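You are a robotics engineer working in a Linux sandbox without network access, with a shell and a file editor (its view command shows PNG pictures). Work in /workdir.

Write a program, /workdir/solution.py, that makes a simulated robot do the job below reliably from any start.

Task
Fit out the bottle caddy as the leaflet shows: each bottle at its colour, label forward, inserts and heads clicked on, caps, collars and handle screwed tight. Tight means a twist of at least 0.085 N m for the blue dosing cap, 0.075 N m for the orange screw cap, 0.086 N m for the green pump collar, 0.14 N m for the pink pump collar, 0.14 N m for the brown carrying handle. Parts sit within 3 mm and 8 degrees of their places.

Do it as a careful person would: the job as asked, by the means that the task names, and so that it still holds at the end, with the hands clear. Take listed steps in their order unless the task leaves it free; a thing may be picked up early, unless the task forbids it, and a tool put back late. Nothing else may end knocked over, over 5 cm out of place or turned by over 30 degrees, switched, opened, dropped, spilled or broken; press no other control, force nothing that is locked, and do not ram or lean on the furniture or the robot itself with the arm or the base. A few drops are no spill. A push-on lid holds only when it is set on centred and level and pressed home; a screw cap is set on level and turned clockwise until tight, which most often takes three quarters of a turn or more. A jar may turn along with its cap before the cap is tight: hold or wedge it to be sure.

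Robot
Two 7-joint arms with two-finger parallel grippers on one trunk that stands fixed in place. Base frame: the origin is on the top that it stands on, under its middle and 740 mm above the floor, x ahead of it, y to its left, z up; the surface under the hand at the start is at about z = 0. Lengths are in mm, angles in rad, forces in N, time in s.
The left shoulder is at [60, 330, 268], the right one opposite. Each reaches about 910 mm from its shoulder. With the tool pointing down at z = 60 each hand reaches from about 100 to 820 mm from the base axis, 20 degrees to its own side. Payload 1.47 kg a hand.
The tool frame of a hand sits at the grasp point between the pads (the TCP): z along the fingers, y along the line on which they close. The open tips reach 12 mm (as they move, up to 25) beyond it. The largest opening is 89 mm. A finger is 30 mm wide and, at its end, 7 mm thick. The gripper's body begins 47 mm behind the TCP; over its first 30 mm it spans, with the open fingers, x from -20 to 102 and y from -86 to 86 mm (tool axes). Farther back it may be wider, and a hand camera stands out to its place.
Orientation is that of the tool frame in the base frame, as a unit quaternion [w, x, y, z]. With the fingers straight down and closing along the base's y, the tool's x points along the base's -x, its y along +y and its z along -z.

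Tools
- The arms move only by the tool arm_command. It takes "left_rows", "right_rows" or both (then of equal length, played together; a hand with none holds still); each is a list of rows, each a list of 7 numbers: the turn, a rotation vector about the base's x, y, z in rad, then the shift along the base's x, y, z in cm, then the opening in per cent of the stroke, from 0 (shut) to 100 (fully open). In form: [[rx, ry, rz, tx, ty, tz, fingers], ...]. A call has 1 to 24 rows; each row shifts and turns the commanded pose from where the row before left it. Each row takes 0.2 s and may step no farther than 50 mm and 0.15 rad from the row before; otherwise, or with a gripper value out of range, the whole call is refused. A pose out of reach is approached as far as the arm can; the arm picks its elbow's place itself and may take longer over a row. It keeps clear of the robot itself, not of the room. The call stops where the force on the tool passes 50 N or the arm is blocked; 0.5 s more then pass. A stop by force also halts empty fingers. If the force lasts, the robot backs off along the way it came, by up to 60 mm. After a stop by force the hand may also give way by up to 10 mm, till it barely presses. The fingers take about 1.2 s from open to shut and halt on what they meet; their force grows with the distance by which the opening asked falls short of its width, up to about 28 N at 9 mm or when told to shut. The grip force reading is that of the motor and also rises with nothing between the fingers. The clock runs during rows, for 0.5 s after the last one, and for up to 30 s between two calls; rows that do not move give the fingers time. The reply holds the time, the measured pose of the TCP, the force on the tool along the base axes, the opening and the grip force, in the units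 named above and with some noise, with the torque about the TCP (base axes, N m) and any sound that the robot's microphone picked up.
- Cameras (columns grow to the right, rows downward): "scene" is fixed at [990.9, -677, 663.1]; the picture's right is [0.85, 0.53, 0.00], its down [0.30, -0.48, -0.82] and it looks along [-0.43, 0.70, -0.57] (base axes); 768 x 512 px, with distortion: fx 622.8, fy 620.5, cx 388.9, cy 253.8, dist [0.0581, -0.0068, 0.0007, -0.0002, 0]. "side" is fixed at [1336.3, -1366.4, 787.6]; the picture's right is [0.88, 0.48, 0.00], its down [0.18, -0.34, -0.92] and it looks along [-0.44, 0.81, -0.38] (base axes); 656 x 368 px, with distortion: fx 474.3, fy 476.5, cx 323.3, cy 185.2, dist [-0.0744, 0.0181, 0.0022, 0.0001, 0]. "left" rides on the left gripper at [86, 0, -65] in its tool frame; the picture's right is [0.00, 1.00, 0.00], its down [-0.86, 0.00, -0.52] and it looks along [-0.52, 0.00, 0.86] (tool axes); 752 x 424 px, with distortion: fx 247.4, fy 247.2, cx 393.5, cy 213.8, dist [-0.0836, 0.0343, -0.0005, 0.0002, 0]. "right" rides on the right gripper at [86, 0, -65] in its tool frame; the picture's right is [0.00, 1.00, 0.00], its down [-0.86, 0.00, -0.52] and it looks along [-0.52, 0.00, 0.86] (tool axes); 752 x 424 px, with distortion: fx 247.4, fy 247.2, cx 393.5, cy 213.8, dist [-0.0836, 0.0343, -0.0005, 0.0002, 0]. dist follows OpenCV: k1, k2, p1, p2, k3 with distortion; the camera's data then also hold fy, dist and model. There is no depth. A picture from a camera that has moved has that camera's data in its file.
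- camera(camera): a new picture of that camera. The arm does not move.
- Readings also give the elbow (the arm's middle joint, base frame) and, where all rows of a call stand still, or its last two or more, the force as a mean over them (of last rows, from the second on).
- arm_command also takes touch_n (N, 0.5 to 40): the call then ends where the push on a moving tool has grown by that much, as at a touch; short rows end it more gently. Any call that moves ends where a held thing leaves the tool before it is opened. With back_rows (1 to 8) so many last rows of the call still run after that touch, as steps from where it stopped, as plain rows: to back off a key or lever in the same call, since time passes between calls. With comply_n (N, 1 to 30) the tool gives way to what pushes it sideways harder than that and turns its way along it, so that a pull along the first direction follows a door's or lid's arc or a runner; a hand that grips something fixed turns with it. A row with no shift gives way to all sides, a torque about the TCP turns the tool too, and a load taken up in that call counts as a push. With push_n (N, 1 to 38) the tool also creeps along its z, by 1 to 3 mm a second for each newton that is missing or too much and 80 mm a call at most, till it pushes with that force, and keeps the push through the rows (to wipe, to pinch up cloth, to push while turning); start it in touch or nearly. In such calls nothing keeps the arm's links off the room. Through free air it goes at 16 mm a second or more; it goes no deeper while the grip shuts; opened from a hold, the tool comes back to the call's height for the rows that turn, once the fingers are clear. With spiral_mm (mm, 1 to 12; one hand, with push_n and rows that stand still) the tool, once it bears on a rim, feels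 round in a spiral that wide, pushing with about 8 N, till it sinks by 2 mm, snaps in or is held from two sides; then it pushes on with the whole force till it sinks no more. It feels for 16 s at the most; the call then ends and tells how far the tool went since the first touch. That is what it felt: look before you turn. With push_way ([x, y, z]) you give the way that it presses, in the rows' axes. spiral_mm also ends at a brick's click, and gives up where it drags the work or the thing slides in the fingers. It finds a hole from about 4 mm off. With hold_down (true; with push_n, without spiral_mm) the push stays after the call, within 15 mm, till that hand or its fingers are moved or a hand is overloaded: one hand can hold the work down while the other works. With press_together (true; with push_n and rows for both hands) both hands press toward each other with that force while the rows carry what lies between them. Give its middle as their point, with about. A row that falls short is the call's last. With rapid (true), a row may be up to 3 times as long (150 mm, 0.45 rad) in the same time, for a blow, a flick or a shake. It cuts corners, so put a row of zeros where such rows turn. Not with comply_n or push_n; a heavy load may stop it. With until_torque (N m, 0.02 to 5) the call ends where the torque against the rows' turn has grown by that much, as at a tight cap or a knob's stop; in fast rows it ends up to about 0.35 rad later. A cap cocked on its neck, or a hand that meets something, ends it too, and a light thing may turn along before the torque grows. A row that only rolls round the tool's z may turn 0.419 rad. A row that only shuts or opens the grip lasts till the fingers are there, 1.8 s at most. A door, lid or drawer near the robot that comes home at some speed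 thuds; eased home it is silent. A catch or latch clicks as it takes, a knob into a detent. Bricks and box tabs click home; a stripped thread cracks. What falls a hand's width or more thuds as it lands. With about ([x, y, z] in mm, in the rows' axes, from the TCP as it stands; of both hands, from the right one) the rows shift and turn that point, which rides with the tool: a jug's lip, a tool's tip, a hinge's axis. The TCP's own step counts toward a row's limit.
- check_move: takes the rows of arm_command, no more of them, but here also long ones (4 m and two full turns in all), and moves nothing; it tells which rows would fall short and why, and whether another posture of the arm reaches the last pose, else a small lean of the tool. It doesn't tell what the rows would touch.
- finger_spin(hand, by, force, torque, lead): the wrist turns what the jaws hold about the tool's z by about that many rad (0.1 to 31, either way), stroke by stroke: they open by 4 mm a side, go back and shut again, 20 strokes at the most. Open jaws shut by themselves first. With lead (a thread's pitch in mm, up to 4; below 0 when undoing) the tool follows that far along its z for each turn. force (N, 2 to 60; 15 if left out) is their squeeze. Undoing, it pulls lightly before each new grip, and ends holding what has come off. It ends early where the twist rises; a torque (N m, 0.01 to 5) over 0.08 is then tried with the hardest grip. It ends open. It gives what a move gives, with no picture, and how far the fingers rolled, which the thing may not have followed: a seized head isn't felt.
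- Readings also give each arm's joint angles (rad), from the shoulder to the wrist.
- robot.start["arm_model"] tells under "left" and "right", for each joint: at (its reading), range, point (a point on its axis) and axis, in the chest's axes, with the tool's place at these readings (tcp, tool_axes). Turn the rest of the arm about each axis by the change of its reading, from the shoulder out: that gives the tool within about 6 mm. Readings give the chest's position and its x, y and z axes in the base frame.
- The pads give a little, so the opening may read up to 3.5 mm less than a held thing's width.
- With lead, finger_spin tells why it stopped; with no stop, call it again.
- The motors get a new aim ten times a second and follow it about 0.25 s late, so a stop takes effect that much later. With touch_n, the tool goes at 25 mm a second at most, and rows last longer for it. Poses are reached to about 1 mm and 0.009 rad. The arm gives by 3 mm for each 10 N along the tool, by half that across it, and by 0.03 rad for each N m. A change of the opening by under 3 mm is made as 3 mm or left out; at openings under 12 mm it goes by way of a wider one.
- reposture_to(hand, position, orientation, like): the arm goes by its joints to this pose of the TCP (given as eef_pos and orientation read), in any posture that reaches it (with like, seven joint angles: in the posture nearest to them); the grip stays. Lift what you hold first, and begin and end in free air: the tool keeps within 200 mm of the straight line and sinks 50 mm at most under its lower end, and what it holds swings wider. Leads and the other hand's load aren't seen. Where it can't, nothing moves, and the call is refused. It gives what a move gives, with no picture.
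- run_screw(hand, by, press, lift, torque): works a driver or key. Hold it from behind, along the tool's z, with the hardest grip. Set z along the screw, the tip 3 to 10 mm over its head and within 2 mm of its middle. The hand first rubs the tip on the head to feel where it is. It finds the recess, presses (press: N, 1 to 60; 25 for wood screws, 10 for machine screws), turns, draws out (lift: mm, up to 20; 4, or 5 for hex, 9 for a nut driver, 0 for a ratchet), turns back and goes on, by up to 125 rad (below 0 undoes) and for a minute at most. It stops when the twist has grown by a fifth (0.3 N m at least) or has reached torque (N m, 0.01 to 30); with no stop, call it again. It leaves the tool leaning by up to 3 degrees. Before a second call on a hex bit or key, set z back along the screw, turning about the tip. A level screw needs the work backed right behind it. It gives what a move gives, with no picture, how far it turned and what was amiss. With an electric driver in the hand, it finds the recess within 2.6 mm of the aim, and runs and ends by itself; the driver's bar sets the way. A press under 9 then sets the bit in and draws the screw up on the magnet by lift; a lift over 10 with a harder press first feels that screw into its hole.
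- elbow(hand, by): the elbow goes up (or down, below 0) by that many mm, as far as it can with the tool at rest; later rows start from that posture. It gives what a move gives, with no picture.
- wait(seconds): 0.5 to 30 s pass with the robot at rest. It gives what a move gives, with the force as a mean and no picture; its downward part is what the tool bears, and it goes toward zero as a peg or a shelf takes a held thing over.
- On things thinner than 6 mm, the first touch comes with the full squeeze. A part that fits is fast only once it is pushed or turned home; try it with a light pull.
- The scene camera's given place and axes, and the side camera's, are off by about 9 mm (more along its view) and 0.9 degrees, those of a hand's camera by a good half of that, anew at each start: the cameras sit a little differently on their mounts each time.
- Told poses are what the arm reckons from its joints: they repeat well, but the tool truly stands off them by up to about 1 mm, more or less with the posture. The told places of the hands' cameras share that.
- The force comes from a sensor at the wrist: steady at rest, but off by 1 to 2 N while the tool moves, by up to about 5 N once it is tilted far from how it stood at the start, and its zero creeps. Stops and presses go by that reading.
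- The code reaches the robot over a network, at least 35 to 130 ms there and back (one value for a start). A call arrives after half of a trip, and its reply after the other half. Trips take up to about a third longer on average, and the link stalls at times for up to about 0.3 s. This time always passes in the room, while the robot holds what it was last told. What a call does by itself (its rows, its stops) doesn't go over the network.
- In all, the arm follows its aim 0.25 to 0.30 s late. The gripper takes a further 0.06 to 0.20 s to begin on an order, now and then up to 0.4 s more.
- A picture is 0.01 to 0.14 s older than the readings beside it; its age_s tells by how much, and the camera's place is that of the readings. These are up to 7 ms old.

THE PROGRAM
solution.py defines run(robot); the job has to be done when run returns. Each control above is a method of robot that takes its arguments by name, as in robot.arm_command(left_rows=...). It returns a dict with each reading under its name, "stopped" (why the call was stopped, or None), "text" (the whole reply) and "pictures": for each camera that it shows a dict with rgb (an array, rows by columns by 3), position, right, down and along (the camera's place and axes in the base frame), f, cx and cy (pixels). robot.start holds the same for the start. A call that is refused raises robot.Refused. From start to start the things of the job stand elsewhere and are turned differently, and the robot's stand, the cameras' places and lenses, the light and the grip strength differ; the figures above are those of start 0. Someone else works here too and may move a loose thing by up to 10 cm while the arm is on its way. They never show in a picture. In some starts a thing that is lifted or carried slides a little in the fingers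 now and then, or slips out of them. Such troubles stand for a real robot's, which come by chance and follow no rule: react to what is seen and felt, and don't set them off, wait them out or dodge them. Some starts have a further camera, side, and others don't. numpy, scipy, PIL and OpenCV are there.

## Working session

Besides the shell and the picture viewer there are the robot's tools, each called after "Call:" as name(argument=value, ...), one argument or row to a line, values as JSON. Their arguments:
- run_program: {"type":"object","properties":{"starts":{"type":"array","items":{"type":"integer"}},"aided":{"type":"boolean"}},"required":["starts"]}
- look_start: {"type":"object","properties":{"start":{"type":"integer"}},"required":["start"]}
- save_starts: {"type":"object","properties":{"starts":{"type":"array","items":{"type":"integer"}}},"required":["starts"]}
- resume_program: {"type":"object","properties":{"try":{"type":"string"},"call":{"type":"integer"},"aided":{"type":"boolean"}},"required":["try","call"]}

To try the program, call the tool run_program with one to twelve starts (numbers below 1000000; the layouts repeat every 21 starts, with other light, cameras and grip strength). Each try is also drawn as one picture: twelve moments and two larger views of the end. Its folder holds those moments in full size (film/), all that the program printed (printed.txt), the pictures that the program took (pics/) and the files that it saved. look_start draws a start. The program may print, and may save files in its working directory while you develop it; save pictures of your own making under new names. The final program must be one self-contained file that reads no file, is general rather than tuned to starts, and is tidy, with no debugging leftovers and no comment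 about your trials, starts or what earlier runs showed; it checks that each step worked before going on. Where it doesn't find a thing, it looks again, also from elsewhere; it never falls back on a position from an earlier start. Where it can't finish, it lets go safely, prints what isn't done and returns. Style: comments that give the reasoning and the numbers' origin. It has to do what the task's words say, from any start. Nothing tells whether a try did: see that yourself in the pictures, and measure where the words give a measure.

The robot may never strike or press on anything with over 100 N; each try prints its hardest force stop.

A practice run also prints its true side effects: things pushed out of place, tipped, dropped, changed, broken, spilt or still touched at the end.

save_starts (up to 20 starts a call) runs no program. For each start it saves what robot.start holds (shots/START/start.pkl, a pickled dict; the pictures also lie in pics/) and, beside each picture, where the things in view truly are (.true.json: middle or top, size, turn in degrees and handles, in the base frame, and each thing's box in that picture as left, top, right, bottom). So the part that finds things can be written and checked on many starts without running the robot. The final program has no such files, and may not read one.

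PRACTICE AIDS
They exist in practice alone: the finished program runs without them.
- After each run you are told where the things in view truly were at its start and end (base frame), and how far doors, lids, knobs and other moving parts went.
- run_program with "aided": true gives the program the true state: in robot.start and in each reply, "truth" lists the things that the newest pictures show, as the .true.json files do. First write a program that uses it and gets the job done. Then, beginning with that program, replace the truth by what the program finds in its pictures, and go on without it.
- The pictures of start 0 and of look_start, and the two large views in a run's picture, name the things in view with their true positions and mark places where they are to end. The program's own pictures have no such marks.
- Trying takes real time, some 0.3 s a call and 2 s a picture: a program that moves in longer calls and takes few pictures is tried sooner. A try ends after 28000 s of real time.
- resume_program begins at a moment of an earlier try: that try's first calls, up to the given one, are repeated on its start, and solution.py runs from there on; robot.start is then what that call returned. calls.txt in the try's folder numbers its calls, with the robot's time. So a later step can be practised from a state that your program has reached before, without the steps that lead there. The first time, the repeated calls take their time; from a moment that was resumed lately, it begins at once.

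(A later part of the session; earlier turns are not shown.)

```bash
cd /workdir; cat dev/src/24_calibrate.py dev/src/26_parts.py dev/src/40_world.py
```

```text
# Straight stretches of the open fingers' outline as a hand camera sees it, in the tool frame:
# (x, y beyond the pad's face, z from the tip) of both ends, and a direction away from the finger.
FINGER_OUTLINE = np.array([[[-15, 0.25, -36], [-15, 0.25, -4], [0, -1, 0]],
                           [[-11, 0, 0], [11, 0, 0], [0, -1, 0]],
                           [[15, 2.5, 0], [15, 5.5, 0], [0, 0, 1]],
                           [[15, 7.7, -2], [15, 7.7, -9], [0, 1, 0]],
                           [[15, 8.55, -15], [15, 8.55, -34], [0, 1, 0]]], float)


class Fingers:
    """The fingers' outline in a hand's pictures. The brightest value of each pixel over several
    views leaves the black fingers on a light ground."""

    def __init__(self, views):
        self.view = copy.copy(views[0])
        self.view.rgb, self.view.tool = np.max([view.rgb for view in views], axis=0), Pose()
        shares = np.linspace(0, 1, 6)[:, None]
        rows = np.array([[a + share * (b - a) + [0, STROKE / 2, tip_reach(STROKE)], unit(b - a), away]
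                         for a, b, away in FINGER_OUTLINE for share in shares])
        self.points, self.along, self.away = np.moveaxis(np.vstack([rows, rows * [1, -1, 1]]), 1, 0)

    @property
    def across(self):
        across = np.cross(self.along, self.points - self.view.pose.p)
        return across * (np.sign((across * self.away).sum(axis=1)) / np.linalg.norm(across, axis=1))[:, None]

    def rough_shift(self):
        """The shift of the camera, within 15 mm, that lays the outline best on the picture."""
        shifts = (np.indices((21, 21, 21)).reshape(3, -1).T - 10) * 1.5
        outside, inside = (self.view.colours(self.view.project(self.points + way * self.across - shifts[:, None])[0]).sum(axis=2)
                           for way in (1, -1))
        return shifts[((outside - inside) / (outside + inside + 0.1)).mean(axis=1).argmax()]

    def measure(self, reach):
        """Offsets (mm) of the outline in the picture, and their weights."""
        colours, offsets, scale = self.view.profiles(self.points, self.along, self.across, reach)
        dark_inside = smoothstep(-colours[:, :-8].mean(axis=2), -0.45, -0.3)
        found, clarity = best_edges(colours, dark_inside, offsets, reach * scale)
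        return found / scale, clarity / 6 / 0.1 ** 2 / (1 + (found / scale / (0.4 * reach)) ** 2) ** 2


def balance_white(hand, views):
    """Most of what a camera sees of the table and the board is grey."""
    ground = np.indices((20, 40, 1)).reshape(3, -1).T * 20.0 + [300, -400, 4]
    hand.balance = np.ones(3)
    colours = np.vstack([view.colours(pixels[seen]) for view in views for pixels, seen in [view.project(ground)]])
    hand.balance = np.median(colours.mean(axis=1, keepdims=True) / (colours + 1e-3), axis=0)


def calibrate(views, things, reaches):
    """Fits the cameras' mounts to the fingers, and together with them the things, which lie flat
    at known heights. A mount is told to within about 6 mm and half a degree."""
    hands = list({view.hand.name: view.hand for view in views}.values())
    fingers = [Fingers([view for view in views if view.hand is hand]) for hand in hands]
    for hand, outline in zip(hands, fingers):
        if hand.mount is NOMINAL_MOUNT:
            hand.mount = NOMINAL_MOUNT.shifted(outline.rough_shift())
    for reach in reaches:
        prior = 1 / np.square([*[6, 6, 6, 0.008, 0.008, 0.008] * len(hands), *[30, 30, 1e-3, 1e-5, 1e-5, 0.3] * len(things)])
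        matrix, pull = np.diag(prior), np.zeros(len(prior))

        def add(J, weights, offsets, *blocks):
            columns = np.concatenate([np.arange(6) + 6 * k for k in blocks])
            matrix[np.ix_(columns, columns)] += J.T * weights @ J
            pull[columns] += J.T * weights @ offsets

        for h, (hand, outline) in enumerate(zip(hands, fingers)):
            told = np.r_[NOMINAL_MOUNT.p - hand.mount.p, rotvec(NOMINAL_MOUNT.R @ hand.mount.R.T)]
            pull[6 * h:6 * h + 6] += prior[:6] * told
            offsets, weights = outline.measure(min(reach, 2))
            add(-slopes(outline.points, outline.across, hand.mount.p), weights, offsets, h)
            for view, (t, thing) in itertools.product(views, enumerate(things)):
                if view.hand is hand:
                    edges = Edges(view, thing, [other for other in things if other is not thing], reach)
                    J = np.hstack([-slopes(view.tool.inverse()(edges.points), edges.across @ view.tool.R, hand.mount.p),
                                   slopes(edges.points, edges.across, thing.middle)])
                    add(J, edges.weights(reach), edges.offset, h, len(hands) + t)
        changes = np.linalg.solve(matrix, pull).reshape(-1, 6)
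        for hand, change in zip(hands, changes):
            hand.mount = hand.mount.turned(change[3:]).shifted(change[:3])
        for thing, change in zip(things, changes[len(hands):]):
            thing.pose = thing.pose.turned(change[3:], thing.middle).shifted(change[:3])
class Part(Thing):
    """A loose part. lying lists the tilts at which it may rest, in degrees."""

    def __init__(self, name, shape, colour, lying):
        super().__init__(name, shape)
        self.kind, self.colour, self.lying = name.split()[-1], colour, lying

    def attitudes(self, tilt):
        """Its attitudes at one tilt, so closely spaced that no point is over 4 mm from one of them."""
        if tilt == 0:
            return [turn(Z * roll) for roll in (np.arange(0, PI / 2, PI / 12) if self.kind == "bottle" else [0.0])]
        headings = np.linspace(0, 2 * PI, math.ceil(PI * self.shape.radius / 4), endpoint=False)
        return [turn(Z * side) @ turn(Y * math.radians(tilt)) for side in headings]

    def search(self, evidence, views, board, others, guesses=()):
        """Fits the guesses and the best candidates to the pictures, keeps the best of them and
        tells how well that fits."""
        candidates = [candidate for tilt in (0, *self.lying) for candidate in
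                      evidence.candidates(self.shape, self.attitudes(tilt), board, 6 if self.kind == "pump" else 0, 3)]
        best = max((score for score, _ in candidates), default=0)
        results = [(0.0, self.pose)]
        for self.pose in [*guesses, *(pose for score, pose in candidates if score > 0.75 * best)]:
            near = best_views(views, self.middle, 8)
            fit(self, near, others, [6, 6, 3, 0.2, 0.2, 0.2], (8, 6, 4, 3))
            self.find_front(near, others)
            results.append((fit(self, near, others, [3, 3, 3, 0.2, 0.2, 0.2], (3, 2, 1.5, 1)), self.pose))
        score, self.pose = max(results, key=lambda result: result[0])
        return score

    def find_front(self, views, others):
        """Turns a bottle or a head about its axis so that its label or nozzle lies on what is
        white in the pictures. Returns by how much that beats the best turn of 45 degrees or more."""
        if self.kind not in ("bottle", "head"):
            return 1.0
        mark = self.shape.pieces[-1].corners
        mark = mark.mean(axis=0) + 0.6 * (mark - mark.mean(axis=0))
        angles = np.linspace(-PI, PI, 4 if self.kind == "bottle" else 48, endpoint=False)
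        start, scores = self.pose, []
        for angle in angles:
            self.pose = start @ Pose(turn(Z * angle))
            points, seen = self.pose(mark), [0.15] * 3     # a face that no view shows may be the one
            for view in views:
                pixels, inside = view.project(points)
                inside &= view.cast(points, [self, *others])[1] == WHITE
                seen += list(families(view.colours(pixels))[inside, WHITE] if inside.any() else [])
            scores.append(np.mean(seen))
        scores = np.array(scores)
        self.pose = start @ Pose(turn(Z * angles[scores.argmax()]))
        return scores.max() - scores[np.abs(wrap(angles - angles[scores.argmax()])) > PI / 4].max()


def best_views(views, point, count):
    """The nearest views that have the point in the picture."""
    seeing = [view for view in views if view.project(point)[1]]
    return sorted(seeing, key=lambda view: norm(view.pose.p - point))[:count]


def make_parts():
    """All parts, the large ones first: each one found is ruled out for those that follow."""
    small = (30, 60, 90)
    return {part.name: part for part in [
        Part("blue bottle", bottle_shape(BLUE, 25), BLUE, [90]),
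        Part("green bottle", bottle_shape(GREEN, 17), GREEN, [90]),
        Part("orange bottle", bottle_shape(WARM, 20), WARM, [90]),
        Part("pink bottle", bottle_shape(PINK, 29), PINK, [90]),
        Part("brown handle", HANDLE, WARM, [85]),
        Part("blue cap", Shape(drum(BLUE, 36.7, 31)), BLUE, [90]),
        Part("orange cap", Shape(drum(WARM, 31.7, 28)), WARM, [90]),
        Part("pink collar", collar_shape(PINK, 40.8), PINK, small),
        Part("green collar", collar_shape(GREEN, 28.8), GREEN, small),
        Part("pink pump", pump_shape(PINK, 29), PINK, [80]),
        Part("green pump", pump_shape(GREEN, 17), GREEN, [85]),
        Part("pink head", head_shape(PINK, 26, 12), PINK, small),
        Part("green head", head_shape(GREEN, 16, 3), GREEN, small),
        Part("blue insert", insert_shape(BLUE, 25, 21, 15.6, 13.5, 10), BLUE, small),
        Part("orange insert", insert_shape(WARM, 20, 18, 11.4, 9, 4), WARM, small)]}
# ---------------------------------------------------------------------------------------------
# The table
# ---------------------------------------------------------------------------------------------

# Corners of the space that is searched: all that the hands reach, up to the handle's height.
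SEARCHED = np.array([[190, -540, 2], [740, 540, 170]])
FOUND = 0.3    # agreement from which a fit counts; right fits give 0.4 to 0.8, empty places under 0.2


class Terrain:
    """How high the things stand over each spot of the table, to keep clear of them."""

    CELL, LOW, SIZE = 2.0, np.array([-100, -900]), np.array([550, 900])
    MARGINS = (0, 2, 4, 6, 10, 14, 20)

    def __init__(self, board, things, clutter):
        self.board = board
        height = np.full(self.SIZE, -100, np.float32)
        for thing in things:
            for piece in thing.shape.solids:
                corners = self.cells(thing.pose(piece.corners))
                rows, columns = np.mgrid[tuple(slice(a, b + 1) for a, b in zip(corners.min(axis=0), corners.max(axis=0)))]
                foot = np.stack([rows, columns, 0 * rows], axis=-1) * self.CELL + [*self.LOW, 0]
                gap = 0.7 - thing.pose.inverse()(foot) @ piece.planes[:, :3].T - piece.planes[:, 3]
                slope = piece.planes[:, :3] @ thing.pose.R[2]
                level = gap / np.where(np.abs(slope) < 1e-6, 1e-6, slope)
                top, bottom = level[..., slope > -1e-6].min(axis=-1), level[..., slope <= -1e-6].max(axis=-1)
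                height[rows, columns] = np.maximum(height[rows, columns], np.where(top > bottom, top - 0.7, -100))
        for offset in itertools.product((-2, 0, 2), (-2, 0, 2), [0]):
            np.maximum.at(height, tuple(self.cells(clutter + offset).T), clutter[:, 2])
        self.heights = np.array([cv2.dilate(height, cv2.getStructuringElement(cv2.MORPH_ELLIPSE, (margin + 1,) * 2))
                                 for margin in self.MARGINS])

    def cells(self, points):
        return np.clip(np.rint((points[..., :2] - self.LOW) / self.CELL).astype(int), 0, self.SIZE - 1)

    def floor(self, points):
        return BOARD_TOP * self.board.covers(points, 2.0)

    def floor_gap(self, points):
        return (points[:, 2] - self.floor(points)).min()

    def clearance(self, points):
        """How near (up to 20 mm) the points come to any thing on their way straight up or down."""
        rows, columns = self.cells(points).T
        above = (points[:, 2] - self.heights[:, rows, columns]).min(axis=1)
        return min(20.0, np.hypot(self.MARGINS, np.maximum(above, 0)).min())

    def rise(self, points, margin):
        """How far the points must go up to be that far from everything, sideways and upward."""
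        rows, columns = self.cells(points).T
        tops = np.maximum(self.heights[np.searchsorted(self.MARGINS, margin), rows, columns], BOARD_TOP)
        return (tops + margin - points[:, 2]).max()

    def free_spots(self):
        """Places on the board, 40 mm apart, with the free radius of each; the roomiest first."""
        room = cv2.distanceTransform((self.heights[0] < 0).astype(np.uint8), cv2.DIST_L2, 5) * self.CELL
        spots = self.board.pose(list(itertools.product(range(-80, 81, 40), range(-320, 321, 40), [BOARD_TOP])))
        return sorted(zip(room[tuple(self.cells(spots).T)], spots), key=lambda spot: -spot[0])


class World:
    """What is known of the things on the table."""

    def __init__(self):
        self.board, self.caddy = Thing("board", BOARD), Thing("caddy", CADDY)
        self.stand, self.leaflet = Thing("stand", STAND), Thing("leaflet", LEAFLET)
        self.parts = make_parts()
        self.clutter = np.zeros((0, 3))

    def things(self, *but):
        """What stands on the table and may hide a thing or be in the way."""
        return [thing for thing in (self.caddy, self.stand, *self.parts.values())
                if thing.pose is not None and thing not in but]

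    def terrain(self, *but):
        # The leaflet's sides are faint and found only to within 30 mm.
        leaflets = [Thing("leaflet", LEAFLET, self.leaflet.pose @ Pose(p=[8, y, 0])) for y in (-30, 30)]
        return Terrain(self.board, self.things(*but) + leaflets, self.clutter)

    def read_survey(self, views):
        """Calibrates the cameras and finds everything in pictures of the whole table."""
        for hand in {view.hand for view in views}:
            balance_white(hand, [view for view in views if view.hand is hand])
        calibrate(views, [], (2, 1, 1))
        evidence = Evidence(views, *SEARCHED)
        self.board.pose = evidence.rectangle(BOARD, GREY, 0, np.arange(-0.3, 0.3, 0.01))
        self.search_box(self.caddy, WARM, evidence, views)
        calibrate(views, [self.board, self.caddy], (6, 4, 3, 2, 1, 1))
        if min(agreement(thing, views, self.things(thing)) for thing in (self.board, self.caddy)) < FOUND:
            raise Trouble("the caddy and its board were not found")
        self.search_box(self.stand, WHITE, evidence, views)
        self.best_of(self.leaflet, evidence.leaflets(self.board.pose.p[0] - 150), views, (8, 5, 3))
        for thing in self.things():
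            evidence.explain(thing)
        for part in self.parts.values():
            self.search(part, evidence, views)

    def best_of(self, thing, poses, views, reaches):
        """Fits a thing that stands flat from each of the poses, and keeps the best."""
        results = []
        for thing.pose in poses:
            results.append((fit(thing, views, self.things(thing), [8, 8, 0.01, 1e-4, 1e-4, 0.1], reaches), thing.pose))
        score, thing.pose = max(results, key=lambda result: result[0])
        return score

    def search_box(self, thing, colour, evidence, views):
        pose = evidence.rectangle(thing.shape, colour, BOARD_TOP, np.arange(0, PI, 0.025))
        return self.best_of(thing, [pose, pose.turned(Z * PI)], views, (6, 4, 3, 2, 1))

    def search(self, part, evidence, views):
        """Looks for a loose part in the evidence. Its pose is None if it is not there."""
        guesses = [self.stand.pose @ Pose(p=STAND_SEATS[part.colour])] if part.kind == "pump" else []
        part.score = part.search(evidence, views, self.board, self.things(part), guesses)
        if part.score < FOUND:
            part.pose = None
        else:
            evidence.explain(part)
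```

```bash
cd /workdir; cat dev/src/30_arm.py; cat dev/off.py dev/t_survey.py dev/exp/survey2.py dev/exp/hooks.py dev/build.py
```

```text
# ---------------------------------------------------------------------------------------------
# Arms
# ---------------------------------------------------------------------------------------------

STROKE = 88.7            # the opening that reads at 100 per cent
ROW_MM, ROW_RAD = 45.0, 0.14    # just under what a row may step
# Lowest and highest joint angles used. Joint 1: below 0.3 the shoulder's housing swings forward
# to where the leaflet stands. Joint 4: short of a stretched arm. Joint 6: short of the straight
# wrist, where it would flip. Joint 7 ends at 3.05, and there the arm would swing its elbow instead.
SAFE_JOINTS = np.array([[0.3, -1.3, -2.4, 0.5, -2.0, 0.2, -2.9],
                        [2.0, 1.15, 2.4, 2.95, 2.0, 2.8, 2.9]])
# The camera's told place and axes (right, down, along) in the tool frame.
NOMINAL_MOUNT = Pose(np.column_stack([Y, unit([-0.856, 0, -0.517]), unit([-0.517, 0, 0.856])]),
                     [86.3, 0, -65.0])


def tip_reach(opening):
    """How far the tips stand beyond the TCP: they swing on 55 mm links, from 12 to 25 mm."""
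    return math.sqrt(55.0 ** 2 - (opening / 2 - 8.9) ** 2) - 30.0


class Link:
    """Passes calls to the robot and keeps the newest readings."""

    def __init__(self, robot):
        self.robot = robot
        self.readings = dict(robot.start)

    def call(self, name, **arguments):
        try:
            reply = getattr(self.robot, name)(**arguments)
        except self.robot.Refused as refusal:
            raise Trouble(f"{name} was refused: {refusal}") from refusal
        self.readings.update(reply)
        return reply


class Kinematics:
    """One arm's joints as told in arm_model, to judge reach and to place the wrist."""

    def __init__(self, start, name):
        model = start["arm_model"][name]
        chest = Pose(np.array(start["chest axes"]).T, start["chest position"])
        self.at = np.array(model["at"])
        self.limits = np.array(model["range"])
        self.points = chest(model["point"])
        self.axes = np.array(model["axis"]) @ chest.R.T
        self.axes /= np.linalg.norm(self.axes, axis=1, keepdims=True)
        self.tool = chest @ Pose(turn(rotvec(np.array(model["tool_axes"]).T)), model["tcp"])

    def forward(self, joints):
        """The tool's pose, and each joint's point and axis."""
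        turns = turn(self.axes * (joints - self.at)[:, None])
        chain, points, axes = Pose(), [], []
        for point, axis, R in zip(self.points, self.axes, turns):
            points.append(chain.R @ point + chain.p)
            axes.append(chain.R @ axis)
            chain = chain @ Pose(R, point - R @ point)
        return chain @ self.tool, np.array(points), np.array(axes)

    def solve(self, goal, joints, free=np.ones(7)):
        """The joints that reach the goal with the least travel, which is how the arm itself
        chooses. None if they would leave their safe ranges."""
        joints = np.array(joints, float)
        for _ in range(20):
            tool, points, axes = self.forward(joints)
            error = np.r_[(goal.p - tool.p) / 300, rotvec(goal.R @ tool.R.T)]
            if norm(error) < 4e-3:
                return joints if ((joints > SAFE_JOINTS[0]) & (joints < SAFE_JOINTS[1])).all() else None
            jacobian = np.vstack([np.cross(axes, tool.p - points).T / 300, axes.T]) * free
            step = jacobian.T @ np.linalg.solve(jacobian @ jacobian.T + 1e-4 * np.eye(6), error)
            joints += step * min(1.0, 0.4 / max(np.abs(step).max(), 1e-9))
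        return None

    def follow(self, poses, joints):
        """The joints at the end of a path, or None if it cannot be followed safely."""
        for pose in poses:
            if joints is not None:
                joints = self.solve(pose, joints)
        return joints


class Hand:
    """One arm with its gripper and camera."""

    def __init__(self, link, name):
        self.link, self.name = link, name
        self.side = 1 if name == "left" else -1
        self.arm = Kinematics(link.robot.start, name)
        self.shoulder = self.arm.points[0]
        self.mount = NOMINAL_MOUNT     # until it is calibrated
        self.balance = np.ones(3)      # the camera's white balance
        self.offset = Pose()           # pose by the camera's data less pose as read
        self.asked = STROKE            # opening last asked for
        self.load, self.hold = None, None    # the part in the fingers, and its pose in the tool frame
        self.note_offset(link.robot.start["pictures"][name])
        self.aim = self.pose           # the commanded pose, which rows go on from

    # Readings

    def reading(self, what):
        return np.array(self.link.readings[f"{self.name}_{what}"], float)

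    @property
    def read_pose(self):
        w, x, y, z = self.reading("orientation")
        return Pose(Rotation.from_quat([x, y, z, w]).as_matrix(), self.reading("eef_pos"))

    @property
    def pose(self):
        read = self.read_pose
        return Pose(self.offset.R @ read.R, read.p + self.offset.p)

    @property
    def opening(self):
        return float(self.reading("opening"))

    @property
    def force(self):
        return self.reading("force")

    @property
    def joints(self):
        return self.reading("joint angles")

    def note_offset(self, picture):
        """Readings and camera data differ by a steady half millimetre; the camera's frame is used."""
        axes = np.column_stack([picture["right"], picture["down"], picture["along"]])
        tool = Pose(turn(rotvec(axes)), picture["position"]) @ NOMINAL_MOUNT.inverse()
        read = self.read_pose
        self.offset = Pose(tool.R @ read.R.T, tool.p - read.p)
        return tool

    def look(self):
        picture = self.link.call("camera", camera=self.name)["pictures"][self.name]
        return View(picture, self, self.note_offset(picture))

    # Paths

    def roll(self, pose):
        """The camera's side, measured from straight away from the shoulder: about joint 7's angle."""
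        upright = swing(pose.axis, -Z) @ pose.R
        return wrap(heading(upright[:, 0]) - heading(pose.p - self.shoulder))

    def line(self, start, goal, step=ROW_MM, start_roll=None):
        """Poses from start to goal, rolling the way that stays within the wrist's range."""
        first = self.roll(start)
        if start_roll is not None:
            first = start_roll + wrap(first - start_roll)
        last = self.roll(goal)
        if abs(wrap(last - first)) < 0.3:
            last = first + wrap(last - first)
        leans = [rotvec(swing(-Z, pose.axis)) for pose in (start, goal)]
        count = max(1, math.ceil(norm(goal.p - start.p) / step),
                    math.ceil(angle_between(start.R[:, 0], goal.R[:, 0]) / ROW_RAD))
        while True:
            poses = []
            for share in np.arange(1, count + 1) / count:
                p = start.p + share * (goal.p - start.p)
                side = first + share * (last - first) + heading(p - self.shoulder)
                poses.append(Pose(turn(leans[0] + share * (leans[1] - leans[0])) @ pointing_down(side), p))
            worst = max(norm(rotvec(b.R @ a.R.T)) for a, b in zip([start] + poses, poses))
            if worst <= ROW_RAD + 1e-6:
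                return poses
            count = max(count + 1, math.ceil(count * worst / ROW_RAD))

    def path(self, goals, step=ROW_MM):
        poses, roll = [self.aim], self.side * self.joints[6]
        for goal in goals:
            poses += self.line(poses[-1], goal, step, roll)
            roll = self.roll(goal)
        return poses[1:]

    def postures(self, pose):
        """Elbow-up joint angles for a pose, one set for each of a few turns of the shoulder."""
        inward = -self.side * heading(pose.p - self.shoulder)
        for first in (0.8, 1.1, 0.55, 1.4, 0.35):
            seed = [first, 0.1, inward - first, 1.8, 0.0, 1.1, self.side * self.roll(pose)]
            joints = self.arm.solve(pose, seed, free=np.arange(7) > 0)
            if joints is not None:
                yield joints

    def take_posture(self, joints):
        w = Rotation.from_matrix(self.read_pose.R).as_quat()
        reply = self.link.call("reposture_to", hand=self.name, position=self.read_pose.p.tolist(),
                               orientation=[w[3], *w[:3]], like=joints.tolist())
        self.aim = self.pose
        if reply["stopped"]:
            raise Trouble(f"{self.name} arm stopped: {reply['stopped']}")

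    def prepare(self, *goals):
        """Sets the elbow anew, if that is needed to pass through these goals safely."""
        poses = self.path(goals)
        if self.arm.follow(poses, self.joints) is None:
            for joints in self.postures(self.aim):
                if self.arm.follow(poses, joints) is not None:
                    return self.take_posture(joints)
            raise Trouble(f"the {self.name} arm has no safe posture for that move")

    # Motion

    def play(self, poses, **options):
        """Runs through the poses, one a row. Returns why the arm stopped early, or None."""
        for first in range(0, len(poses), 24):
            batch = poses[first:first + 24]
            rows = [[*rotvec(b.R @ a.R.T), *((b.p - a.p) / 10), min(100.0, self.asked / STROKE * 100)]
                    for a, b in zip([self.aim] + batch, batch)]
            reply = self.link.call("arm_command", **options,
                                   **{f"{self.name}_rows": [[float(v) for v in row] for row in rows]})
            self.aim = batch[-1]
            problem = reply["stopped"] or ("out of reach" if "out of reach" in reply["text"] else None)
            if problem:
                self.aim = self.pose
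                return problem
        return None

    def move(self, *goals, step=ROW_MM):
        """A move through free air; it is trouble if anything stops it."""
        problem = self.play(self.path(goals, step))
        if problem:
            raise Trouble(f"{self.name} arm stopped: {problem}")
        # The tool sticks within half a millimetre of its aim, either way, so averaging the
        # readings finds the aim again after a stop has left it uncertain.
        pose = self.pose
        self.aim = self.aim.turned(0.25 * rotvec(pose.R @ self.aim.R.T)).shifted(0.25 * (pose.p - self.aim.p))

    def grip(self, opening):
        self.asked = float(np.clip(opening, 0.0, STROKE))
        self.play([self.aim])
"""offline helpers: views from saved pictures"""
import sys; sys.path.insert(0,'/workdir/dev')
import subprocess
from lib import *
import lib, pickle, glob, time
from data import survey
from truth import truth
from mont import mont
np.set_printoptions(precision=2,suppress=True,linewidth=200)
class FakeHand:
    def __init__(s,name): s.name=name; s.mount=NOMINAL_MOUNT; s.balance=np.ones(3); s.opening=88.7; s.side=1 if name=='left' else -1
def mkview(p,hands):
    h=hands[p['cam']]; h.opening=float(p['st'][h.name+'_opening'])
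    axes=np.column_stack([p['right'],p['down'],p['along']])
    tool=Pose(turn(rotvec(axes)),p['position'])@NOMINAL_MOUNT.inverse()
    return View(p,h,tool)
def load_views(s):
    hands={n:FakeHand(n) for n in('left','right')}
    return hands,[mkview(p,hands) for p in survey(s)]
def draw(view,things,box=None,s=4,reach=1.5,gain=1.0):
    im=np.clip(view.rgb*view.hand.balance*gain,0,255).astype(np.uint8)[...,::-1]
    if box is None: box=(0,0,752,424)
    l,t,r,b=box; pad=400
    im=cv2.copyMakeBorder(im,pad,pad,pad,pad,cv2.BORDER_CONSTANT)[t+pad:b+pad,l+pad:r+pad]
    im=cv2.resize(im,None,fx=s,fy=s,interpolation=cv2.INTER_CUBIC)
    for th in things:
        e=Edges(view,th,[o for o in things if o is not th],reach)
        if not len(e.points): continue
        d=e.local[:,3:6]@th.pose.R.T*e.local[:,12:13]*0.3
        A=(view.project(e.points-d)[0]-[l,t]+.5)*s; B=(view.project(e.points+d)[0]-[l,t]+.5)*s
        for a,b_,c,o in zip(A,B,e.clarity,e.offset):
            col=(0,255,255) if c>0.4 and abs(o)<1 else (0,0,255)
            cv2.line(im,tuple((a*16).astype(int)),tuple((b_*16).astype(int)),col,1,cv2.LINE_AA,4)
    return im
def around(view,thing,others=(),size=240,margin=1.25):
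    px,ok=view.project(thing.pose(thing.shape.corners)); c=(px.min(0)+px.max(0))/2; r=int(max(np.ptp(px,axis=0))*margin/2)+3
    r=min(r,300); c=np.clip(c,[-90,-90],[840,510]).astype(int)
    return cv2.resize(draw(view,[thing,*others],(c[0]-r,c[1]-r,c[0]+r,c[1]+r),max(1,round(size/2/r))),(size,size))
def calibrated(s):
    hands,views=load_views(s); m,b,c=pickle.load(open(f'/tmp/cal{s}.pkl','rb'))
    for n,h in hands.items(): h.mount,h.balance=m[n]
    return hands,views,Thing('board',BOARD,b),Thing('caddy',CADDY,c)
NAMES={'blue bottle':'blue bottle','green bottle':'green bottle','orange bottle':'orange bottle','pink bottle':'pink bottle','brown handle':'brown carrying handle','blue cap':'blue dosing cap','orange cap':'orange screw cap','pink collar':'pink pump collar','green collar':'green pump collar','pink pump':'thick foam pump','green pump':'thin spray pump','pink head':'pink foam head','green head':'green spray head','blue insert':'pale blue pour spout','orange insert':'pale orange dropper plug'}
def boxmid(p): return p.pose((p.shape.low+p.shape.high)/2)
def save_world(path,w,hands):
    pickle.dump(({t.name:t.pose for t in (w.board,w.caddy,w.stand,w.leaflet,*w.parts.values())},w.clutter,{n:(h.mount,h.balance) for n,h in hands.items()}),open(path,'wb'))
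def world_of(s):
    hands,views=load_views(s); P,cl,m=pickle.load(open(f'/workdir/dev/cache/w{s}.pkl','rb')); w=World(); w.clutter=cl
    for t in (w.board,w.caddy,w.stand,w.leaflet,*w.parts.values()): t.pose=P[t.name]
    for n,h in hands.items(): h.mount,h.balance=m[n]
    return w,hands,views
from off import *
import resource
for s in map(int,sys.argv[1:]):
    hands,views=load_views(s); w=World(); t=time.time(); w.read_survey(views); T=truth(s); line=[]
    for n,p in w.parts.items():
        tr=T[NAMES[n]]
        if p.pose is None: line.append('%s NONE %.2f;'%(n,p.score)); continue
        d=boxmid(p)-tr['centre']; dt=np.degrees(p.pose.tilt)-tr['tilt']
        dy=np.degrees(wrap(heading(p.pose.R[:,1])-np.radians(tr['yaw']))) if p.kind in('bottle','head') and tr['tilt']<5 else 0
        if norm(d)>3.2 or abs(dt)>7 or p.score<0.42 or abs(dy)>6: line.append('%s %.2f %s t%.0f y%.0f;'%(n[0]+n.split()[1][:3],p.score,d.round(0),dt,dy))
    save_world(f'/workdir/dev/cache/w{s}.pkl',w,hands)
    print(s,'%.0fs %dMB'%(time.time()-t,resource.getrusage(0).ru_maxrss/1024),*line,flush=True)
class View:
    n=0
    def __init__(s,picture,hand,tool):
        View.n+=1
        p=dict(picture); p['cam']=hand.name; p['st']={k:v for k,v in hand.link.readings.items() if k not in('pictures','arm_model')}
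        pickle.dump(p,open('obs/%03d_%s_survey.pkl'%(View.n,hand.name),'wb'))
def survey_poses(hand):
    for y,rolls in ((370,(-2.4,-0.8,0.8,2.4)),(125,(2.4,0.8,-0.8,-2.4))):
        centre=np.array([490,hand.side*y,230.])
        for r in rolls:
            side=heading(centre-hand.shoulder)+hand.side*r
            yield Pose(pointing_down(side),centre+40*toward(side))
def run(robot):
    link=Link(robot); L,R=Hand(link,'left'),Hand(link,'right')
    def go(h,g):
        t=link.readings['time']; j=h.joints; h.prepare(g)
        if link.readings['time']>t: print('repost',h.name,j,h.joints,'%.1f'%(link.readings['time']-t),file=log)
        h.move(g)
    log=open('log.txt','w')
    def park(h): go(h,Pose(pointing_down(h.side*-2.0),[400,h.side*440,270]))
    park(L)
    for h in (R,L):
        for g in survey_poses(h):
            go(h,g); h.play([h.aim]); h.look()
        park(h)
    print([l for l in link.readings['text'].split('\n') if 'press' in l or 'lean' in l])
# ---- development hooks ----
import os, pickle, time
np.set_printoptions(precision=2,suppress=True,linewidth=220)
os.makedirs('obs',exist_ok=True)
"""build.py [experiment]: dev/src/*.py -> dev/lib.py and solution.py"""
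import sys, glob
src=''.join(open(f).read().rstrip('\n')+'\n\n\n' for f in sorted(glob.glob('/workdir/dev/src/*.py'))).rstrip('\n')+'\n'
open('/workdir/dev/lib.py','w').write(src)
for extra in sys.argv[1:]: src+='\n\n'+open(extra).read()
open('/workdir/solution.py','w').write(src)
compile(src,'solution.py','exec')
```

```bash
cd /workdir; wc -l dev/exp/*.py; cat dev/exp/aid.py | head -90; grep -h -i "snap" runs/01[0-8]*/printed.txt | cut -c1-330 | head -5
```

```text
   47 dev/exp/aid.py
   15 dev/exp/e1.py
   17 dev/exp/e2.py
   24 dev/exp/e3.py
   22 dev/exp/e4.py
   23 dev/exp/e5.py
   14 dev/exp/e6.py
   29 dev/exp/e7.py
    4 dev/exp/hooks.py
   26 dev/exp/survey1.py
   26 dev/exp/survey2.py
  247 total
# ---- aided helpers ----
def setup(robot):
    global link,L,R,rb
    if len(robot.start.get('pictures',{}))<3:
        robot.start['pictures']={n:robot.camera(camera=n)['pictures'][n] for n in('left','right')}
    rb=robot; link=Link(robot); L,R=Hand(link,'left'),Hand(link,'right')
    for h in (L,R): h.asked=h.opening if h.reading('finger_force')<5 else 0.
TT={}
def T(cam='scene'):
    r=link.call('camera',camera=cam)
    for t in r['truth']: TT[t['name']]=t
    return TT
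def find(key): return [t for n,t in TT.items() if key in n][0]
def show(*keys):
    T()
    for k in keys:
        t=find(k); print('  TRUE',k,t['centre'],t['yaw'],t['tilt'])
def caddy():
    t=find('caddy'); a=math.radians(t['yaw']); return Pose(turn(Z*a),[*t['centre'][:2],8])
def down(p,a): return Pose(pointing_down(a),p)
def st(h,tag=''):
    r=link.readings; t=r['text']; i=t.find('sound')
    print(tag,'t%.0f'%r['time'],'p',h.pose.p,'F',h.force,'M',h.reading('torque'),'w%.1f'%h.opening,r.get('stopped'),r.get('sound',''))
def best(h,p,angles):
    return min(angles,key=lambda a:abs(h.roll(down(p,a))))
def pick(h,p,a,w,high=200):
    h.asked=min(STROKE,w+24)
    h.move(down([*h.aim.p[:2],max(high,h.aim.p[2])],heading(h.aim.R[:,0])),down([p[0],p[1],high],a),down(p,a)); h.grip(0); st(h,'gripped'); h.move(down([p[0],p[1],high],a))
def touch(h,dz,n=3,step=4):
    r=h.play(h.path([h.aim.shifted(-Z*dz)],step),touch_n=n); st(h,'touch'); return r
def release(h,w,high=200):
    h.grip(w+16); h.move(Pose(h.aim.R,[*h.aim.p[:2],high]))
def park(h): h.move(Pose(h.aim.R,[*h.aim.p[:2],260]),Pose(pointing_down(h.side*-2.0),[380,h.side*420,260]))
POCK={'blue':-120,'green':-50,'orange':50,'pink':120}
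class View:
    n=0
    def __init__(s,picture,hand,tool):
        View.n+=1
        p=dict(picture); p['cam']=hand.name; p['st']={k:v for k,v in hand.link.readings.items() if k not in('pictures','arm_model')}
        pickle.dump(p,open('obs/%03d_%s.pkl'%(View.n,hand.name),'wb'))
def settle(h,goal,n=3):
    for k in range(n):
        e=goal.p-h.pose.p
        if norm(e[:2])<0.3: break
        h.play([h.aim.shifted(e)]); print('   settle',e,'->',goal.p-h.pose.p)
def extra():
    t=link.readings['text'].split('\n'); return [l for l in t if not l.startswith(('time','left_','right_','chest','right joints','left joints'))]
['heard: snap']
['heard: snap'] [-3.39, -3.52, 28.16]
['heard: snap']
```

```bash
cd /workdir; sed -n 1,24p dev/exp/e3.py | cut -c1-260; sed -n 1,29p dev/exp/e7.py | cut -c1-260; grep -h -B2 -A3 "snap" runs/01[0-8]*/printed.txt | cut -c1-260 | head -30
```

```text
def run(robot):
    setup(robot); T()
    t=find('dropper')['centre']; R.grip(30); R.move(down([t[0],t[1],200],0),down([t[0],t[1],146],0)); R.grip(0)
    R.play([R.aim]*3,push_n=25); st(R,'push'); print(extra()); R.aim=R.pose
    R.play([R.aim]*10,push_n=30,comply_n=2); st(R,'push'); print(extra(),link.readings.get('right_mean force')); R.aim=R.pose
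    release(R,12); show('dropper','caddy')
    for key,c,w,mode in (('dosing','blue',37,0),('screw cap','orange',32,1)):
        T(); t=find(key); p=np.array([*t['centre'][:2],42.]); b=find(c+' bottle')['centre']
        a=0. if mode==0 else 2.5
        pick(R,p,0,w)
        g=down([b[0],b[1],168],a); R.move(down([b[0],b[1],200],a),g); R.look(); st(R,'above')
        touch(R,40,n=2,step=3); R.look()
        if mode==0:
            for k in range(3):
                link.call('finger_spin',hand='right',by=8,force=15,torque=0.1,lead=3); st(R,'spin'); print(extra()); show(key,c+' bottle','caddy')
                if 'twist' in link.readings['text']: break
            R.aim=R.pose; R.asked=R.opening
        else:
            for k in range(14):
                r=R.play([R.aim.turned(-Z*0.09*(i+1)) for i in range(4)],push_n=3,until_torque=0.12); st(R,'turn'); print(extra()[:1],link.readings['right_mean force'] if 'right_mean force' in link.readings else '')
                R.aim=Pose(R.aim.R,[*R.aim.p[:2],R.pose.p[2]])
                if r: break
        R.look(); release(R,w); R.look(); show(key,c+' bottle','caddy')
    park(R)
def resync(h,high=210):
    h.play(h.path([Pose(h.aim.R,[*h.aim.p[:2],high])])); h.aim=h.pose
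def run(robot):
    setup(robot); T()
    resync(L,215); base=L.aim
    rng=np.random.default_rng(0); E=[]
    for k in range(12):
        d=np.r_[rng.uniform(-1.5,1.5,2),0]; top=base.shifted(d)
        L.play([top,top]+[top.shifted(-Z*0.7*(i+1)) for i in range(5)],touch_n=2); E.append(L.pose.p-L.aim.p)
        if k<4: 
            L.play([L.aim]*3); print(E[-1],L.pose.p-L.aim.p)
    print('peck err',np.mean(E,0),np.std(E,0))
    L.play([base]); show('handle','caddy')
    pts=sorted([(i+j/2,j*0.866) for i in range(-5,6) for j in range(-5,6)],key=lambda p:(round(math.hypot(*p),2),math.atan2(p[1],p[0])))
    for k,(u,v) in enumerate(pts[:37]):
        top=Pose(base.R,[base.p[0]+u*1.0,base.p[1]+v*1.0+1,206])
        L.play([Pose(top.R,[*L.aim.p[:2],206]),top])
        r=L.play([top.shifted(-Z*0.8*(i+1)) for i in range(7)],touch_n=2); print(k,L.pose.p,L.force[2],bool(r),end=' | ')
        if not r: break
    print(); touch(L,20,n=2,step=1); show('handle','caddy'); L.look()
    link.call('finger_spin',hand='left',by=30,force=20,torque=0.1,lead=1.5); st(L,'spin'); print(extra(),L.joints); show('handle','caddy')
    L.aim=L.pose; L.asked=L.opening; L.grip(0); out=[]
    for k in range(24):
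        L.play([L.aim.turned(-Z*0.06)]); out.append(float(L.reading('torque')[2]))
        if extra(): print(extra())
    print(out); show('handle','caddy'); out=[]
    for k in range(20):
        L.play([L.aim.turned(Z*0.06)]); out.append(float(L.reading('torque')[2]))
    print(out); show('handle','caddy')
step t115 p [ 427.33 -188.4   145.22] F [-4.  -2.9 16.9] M [-0.03  0.08  0.  ] w15.6 None 
step t116 p [ 427.33 -188.7   144.22] F [-4.8 -3.7 17.6] M [0.01 0.1  0.01] w15.6 None 
['heard: snap']
step t117 p [ 427.53 -188.7   144.22] F [-4.8 -3.5 17.7] M [-0.01  0.08  0.  ] w15.6 None 
step t118 p [ 427.73 -188.6   144.22] F [-6.3 -3.7 21.2] M [-0.03  0.1  -0.01] w15.6 None 
  TRUE spout [426.0, -189.0, 119.0] 179.0 0
--
[]
push t168 p [425.89 -19.9  144.76] F [-1.8 -2.2 29.6] M [-0.04 -0.06 -0.01] w11.3 None 
['heard: snap'] [-3.39, -3.52, 28.16]
  TRUE dropper [425.0, -19.0, 117.0] 86.0 0
  TRUE caddy [425.0, -69.0, 33.0] 90.0 0
gripped t176 p [ 559.29 -395.8    32.46] F [-2.7  4.9  9.1] M [ 0.33 -0.17  0.11] w36.7 None 
--
  TRUE green spray head [426.0, -121.0, 143.0] 90.0 1
push t538 p [ 423.57 -119.34  148.63] F [-0.1  1.6 24.1] M [-0.08  0.04 -0.01] w16.1 None 
['heard: snap']
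  TRUE green spray head [426.0, -121.0, 139.0] 90.0 1
  TRUE green spray head [425.0, -121.0, 139.0] 90.0 1
  TRUE thin [424.0, -121.0, 83.0] 68.0 0
```

```bash
cd /workdir; grep -h -o "stopped.\{0,120\}\|[Ff]ell short.\{0,100\}\|out of reach.\{0,80\}" runs/*/printed.txt runs/*/calls.txt 2>/dev/null | sed 's/[0-9.-]\+/N/g' | sort | uniq -c | sort -rn | head; grep -h "^touch\|^turn" runs/01*/printed.txt | sed 's/.*w[0-9.]* //' | sed 's/[0-9.-]\+/N/g' | sort | uniq -c; tail -5 runs/018_start11/calls.txt | cut -c1-200; ls runs/020_start12 runs/020_start12/pics | head -20; df -h /workdir | tail -1; cat dev/data.py; cat runs/020_start1[2-7]/log.txt | head
```

```text
     19 stopped in row N (left hand): the arm was blocked (upper arm on something outside); the commanded pose is now the measured one'
     12 stopped in row N (right hand): the force on the tool changed by as much as was asked; the commanded pose now lies on the row's 
      5 out of reach, approached as far as the arm can: row N (row N: joint N at its end (N is at th
      4 stopped in row N (right hand): the force on the tool changed by as much as was asked; the commanded pose now lies on the row's
      3 stopped in row N (left hand): the force on the tool changed by as much as was asked; the commanded pose now lies on the row's l
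      2 stopped: the twist at the wrist rose to the torque asked for']
      2 stopped in row N (right hand): it sank and bears again, or is held from two sides; the commanded pose is now the measured one
      2 stopped in row N (left hand): the force on the tool changed by as much as was asked; the commanded pose now lies on the row's 
      1 stopped: {problem}")
      1 stopped: the twist at the wrist rose to the torque asked for'] [ N   N  N  N N  N  N]
     14 None 
     15 lies on the row's line, as far along as the tool got 
362 709.9 s arm_command
363 710.7 s arm_command
364 711.5 s arm_command
365 712.4 s arm_command
366 712.4 s camera
runs/020_start12:
calls.txt
film
film.png
log.txt
obs
pics
printed.txt
solution.py

runs/020_start12/pics:
000_left.json
000_left.png
000_right.json
000_right.png
000_scene.json
000_scene.png
000_side.json
000_side.png
005_right.json
/dev/vda        252G  2.8G   79G   4% /
import glob,pickle
def survey(s):
    fs=sorted(glob.glob(f'/workdir/runs/019_start{s}/obs/*_survey.pkl')) or sorted(glob.glob(f'/workdir/runs/020_start{s}/obs/*_survey.pkl'))
    return [pickle.load(open(f,'rb')) for f in fs]
repost right [ 0.5  -0.07  0.    2.11 -0.    1.1  -2.34] [ 0.71 -0.07 -0.2   2.11 -0.02  1.1  -2.33] 1.1
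repost left [ 0.49 -0.08  0.01  2.12  0.    1.09 -2.34] [ 0.69 -0.08 -0.18  2.12 -0.02  1.09 -2.33] 1.2
repost right [ 0.29 -0.03 -0.32  2.06 -0.01  1.11 -0.73] [ 0.75 -0.04 -0.77  2.06 -0.03  1.11 -0.72] 1.5
repost right [ 0.71 -0.07 -0.19  2.12 -0.02  1.1  -2.32] [ 0.71 -0.07 -0.19  2.12 -0.02  1.1  -2.32] 1.0
repost left [ 0.65 -0.07 -0.14  2.12 -0.01  1.09 -2.32] [ 0.65 -0.07 -0.14  2.12 -0.01  1.09 -2.32] 1.1
repost left [ 0.4  -0.04 -0.55  2.07 -0.02  1.1   0.76] [ 0.68 -0.05 -0.83  2.07 -0.04  1.1   0.77] 1.2
repost left [ 0.63 -0.07 -0.12  2.12 -0.01  1.1  -2.33] [ 0.63 -0.07 -0.12  2.12 -0.01  1.1  -2.33] 1.2
repost left [ 0.67 -0.35 -0.28  2.21 -0.1   1.26 -2.71] [ 0.79 -0.36 -0.38  2.21 -0.14  1.26 -2.67] 0.9
repost left [ 0.38 -0.03 -0.41  2.07 -0.01  1.1  -0.73] [ 0.78 -0.04 -0.81  2.07 -0.03  1.1  -0.71] 1.3
repost left [ 0.62 -0.07 -0.11  2.12 -0.01  1.1  -2.33] [ 0.62 -0.07 -0.11  2.12 -0.01  1.1  -2.33] 1.0
```

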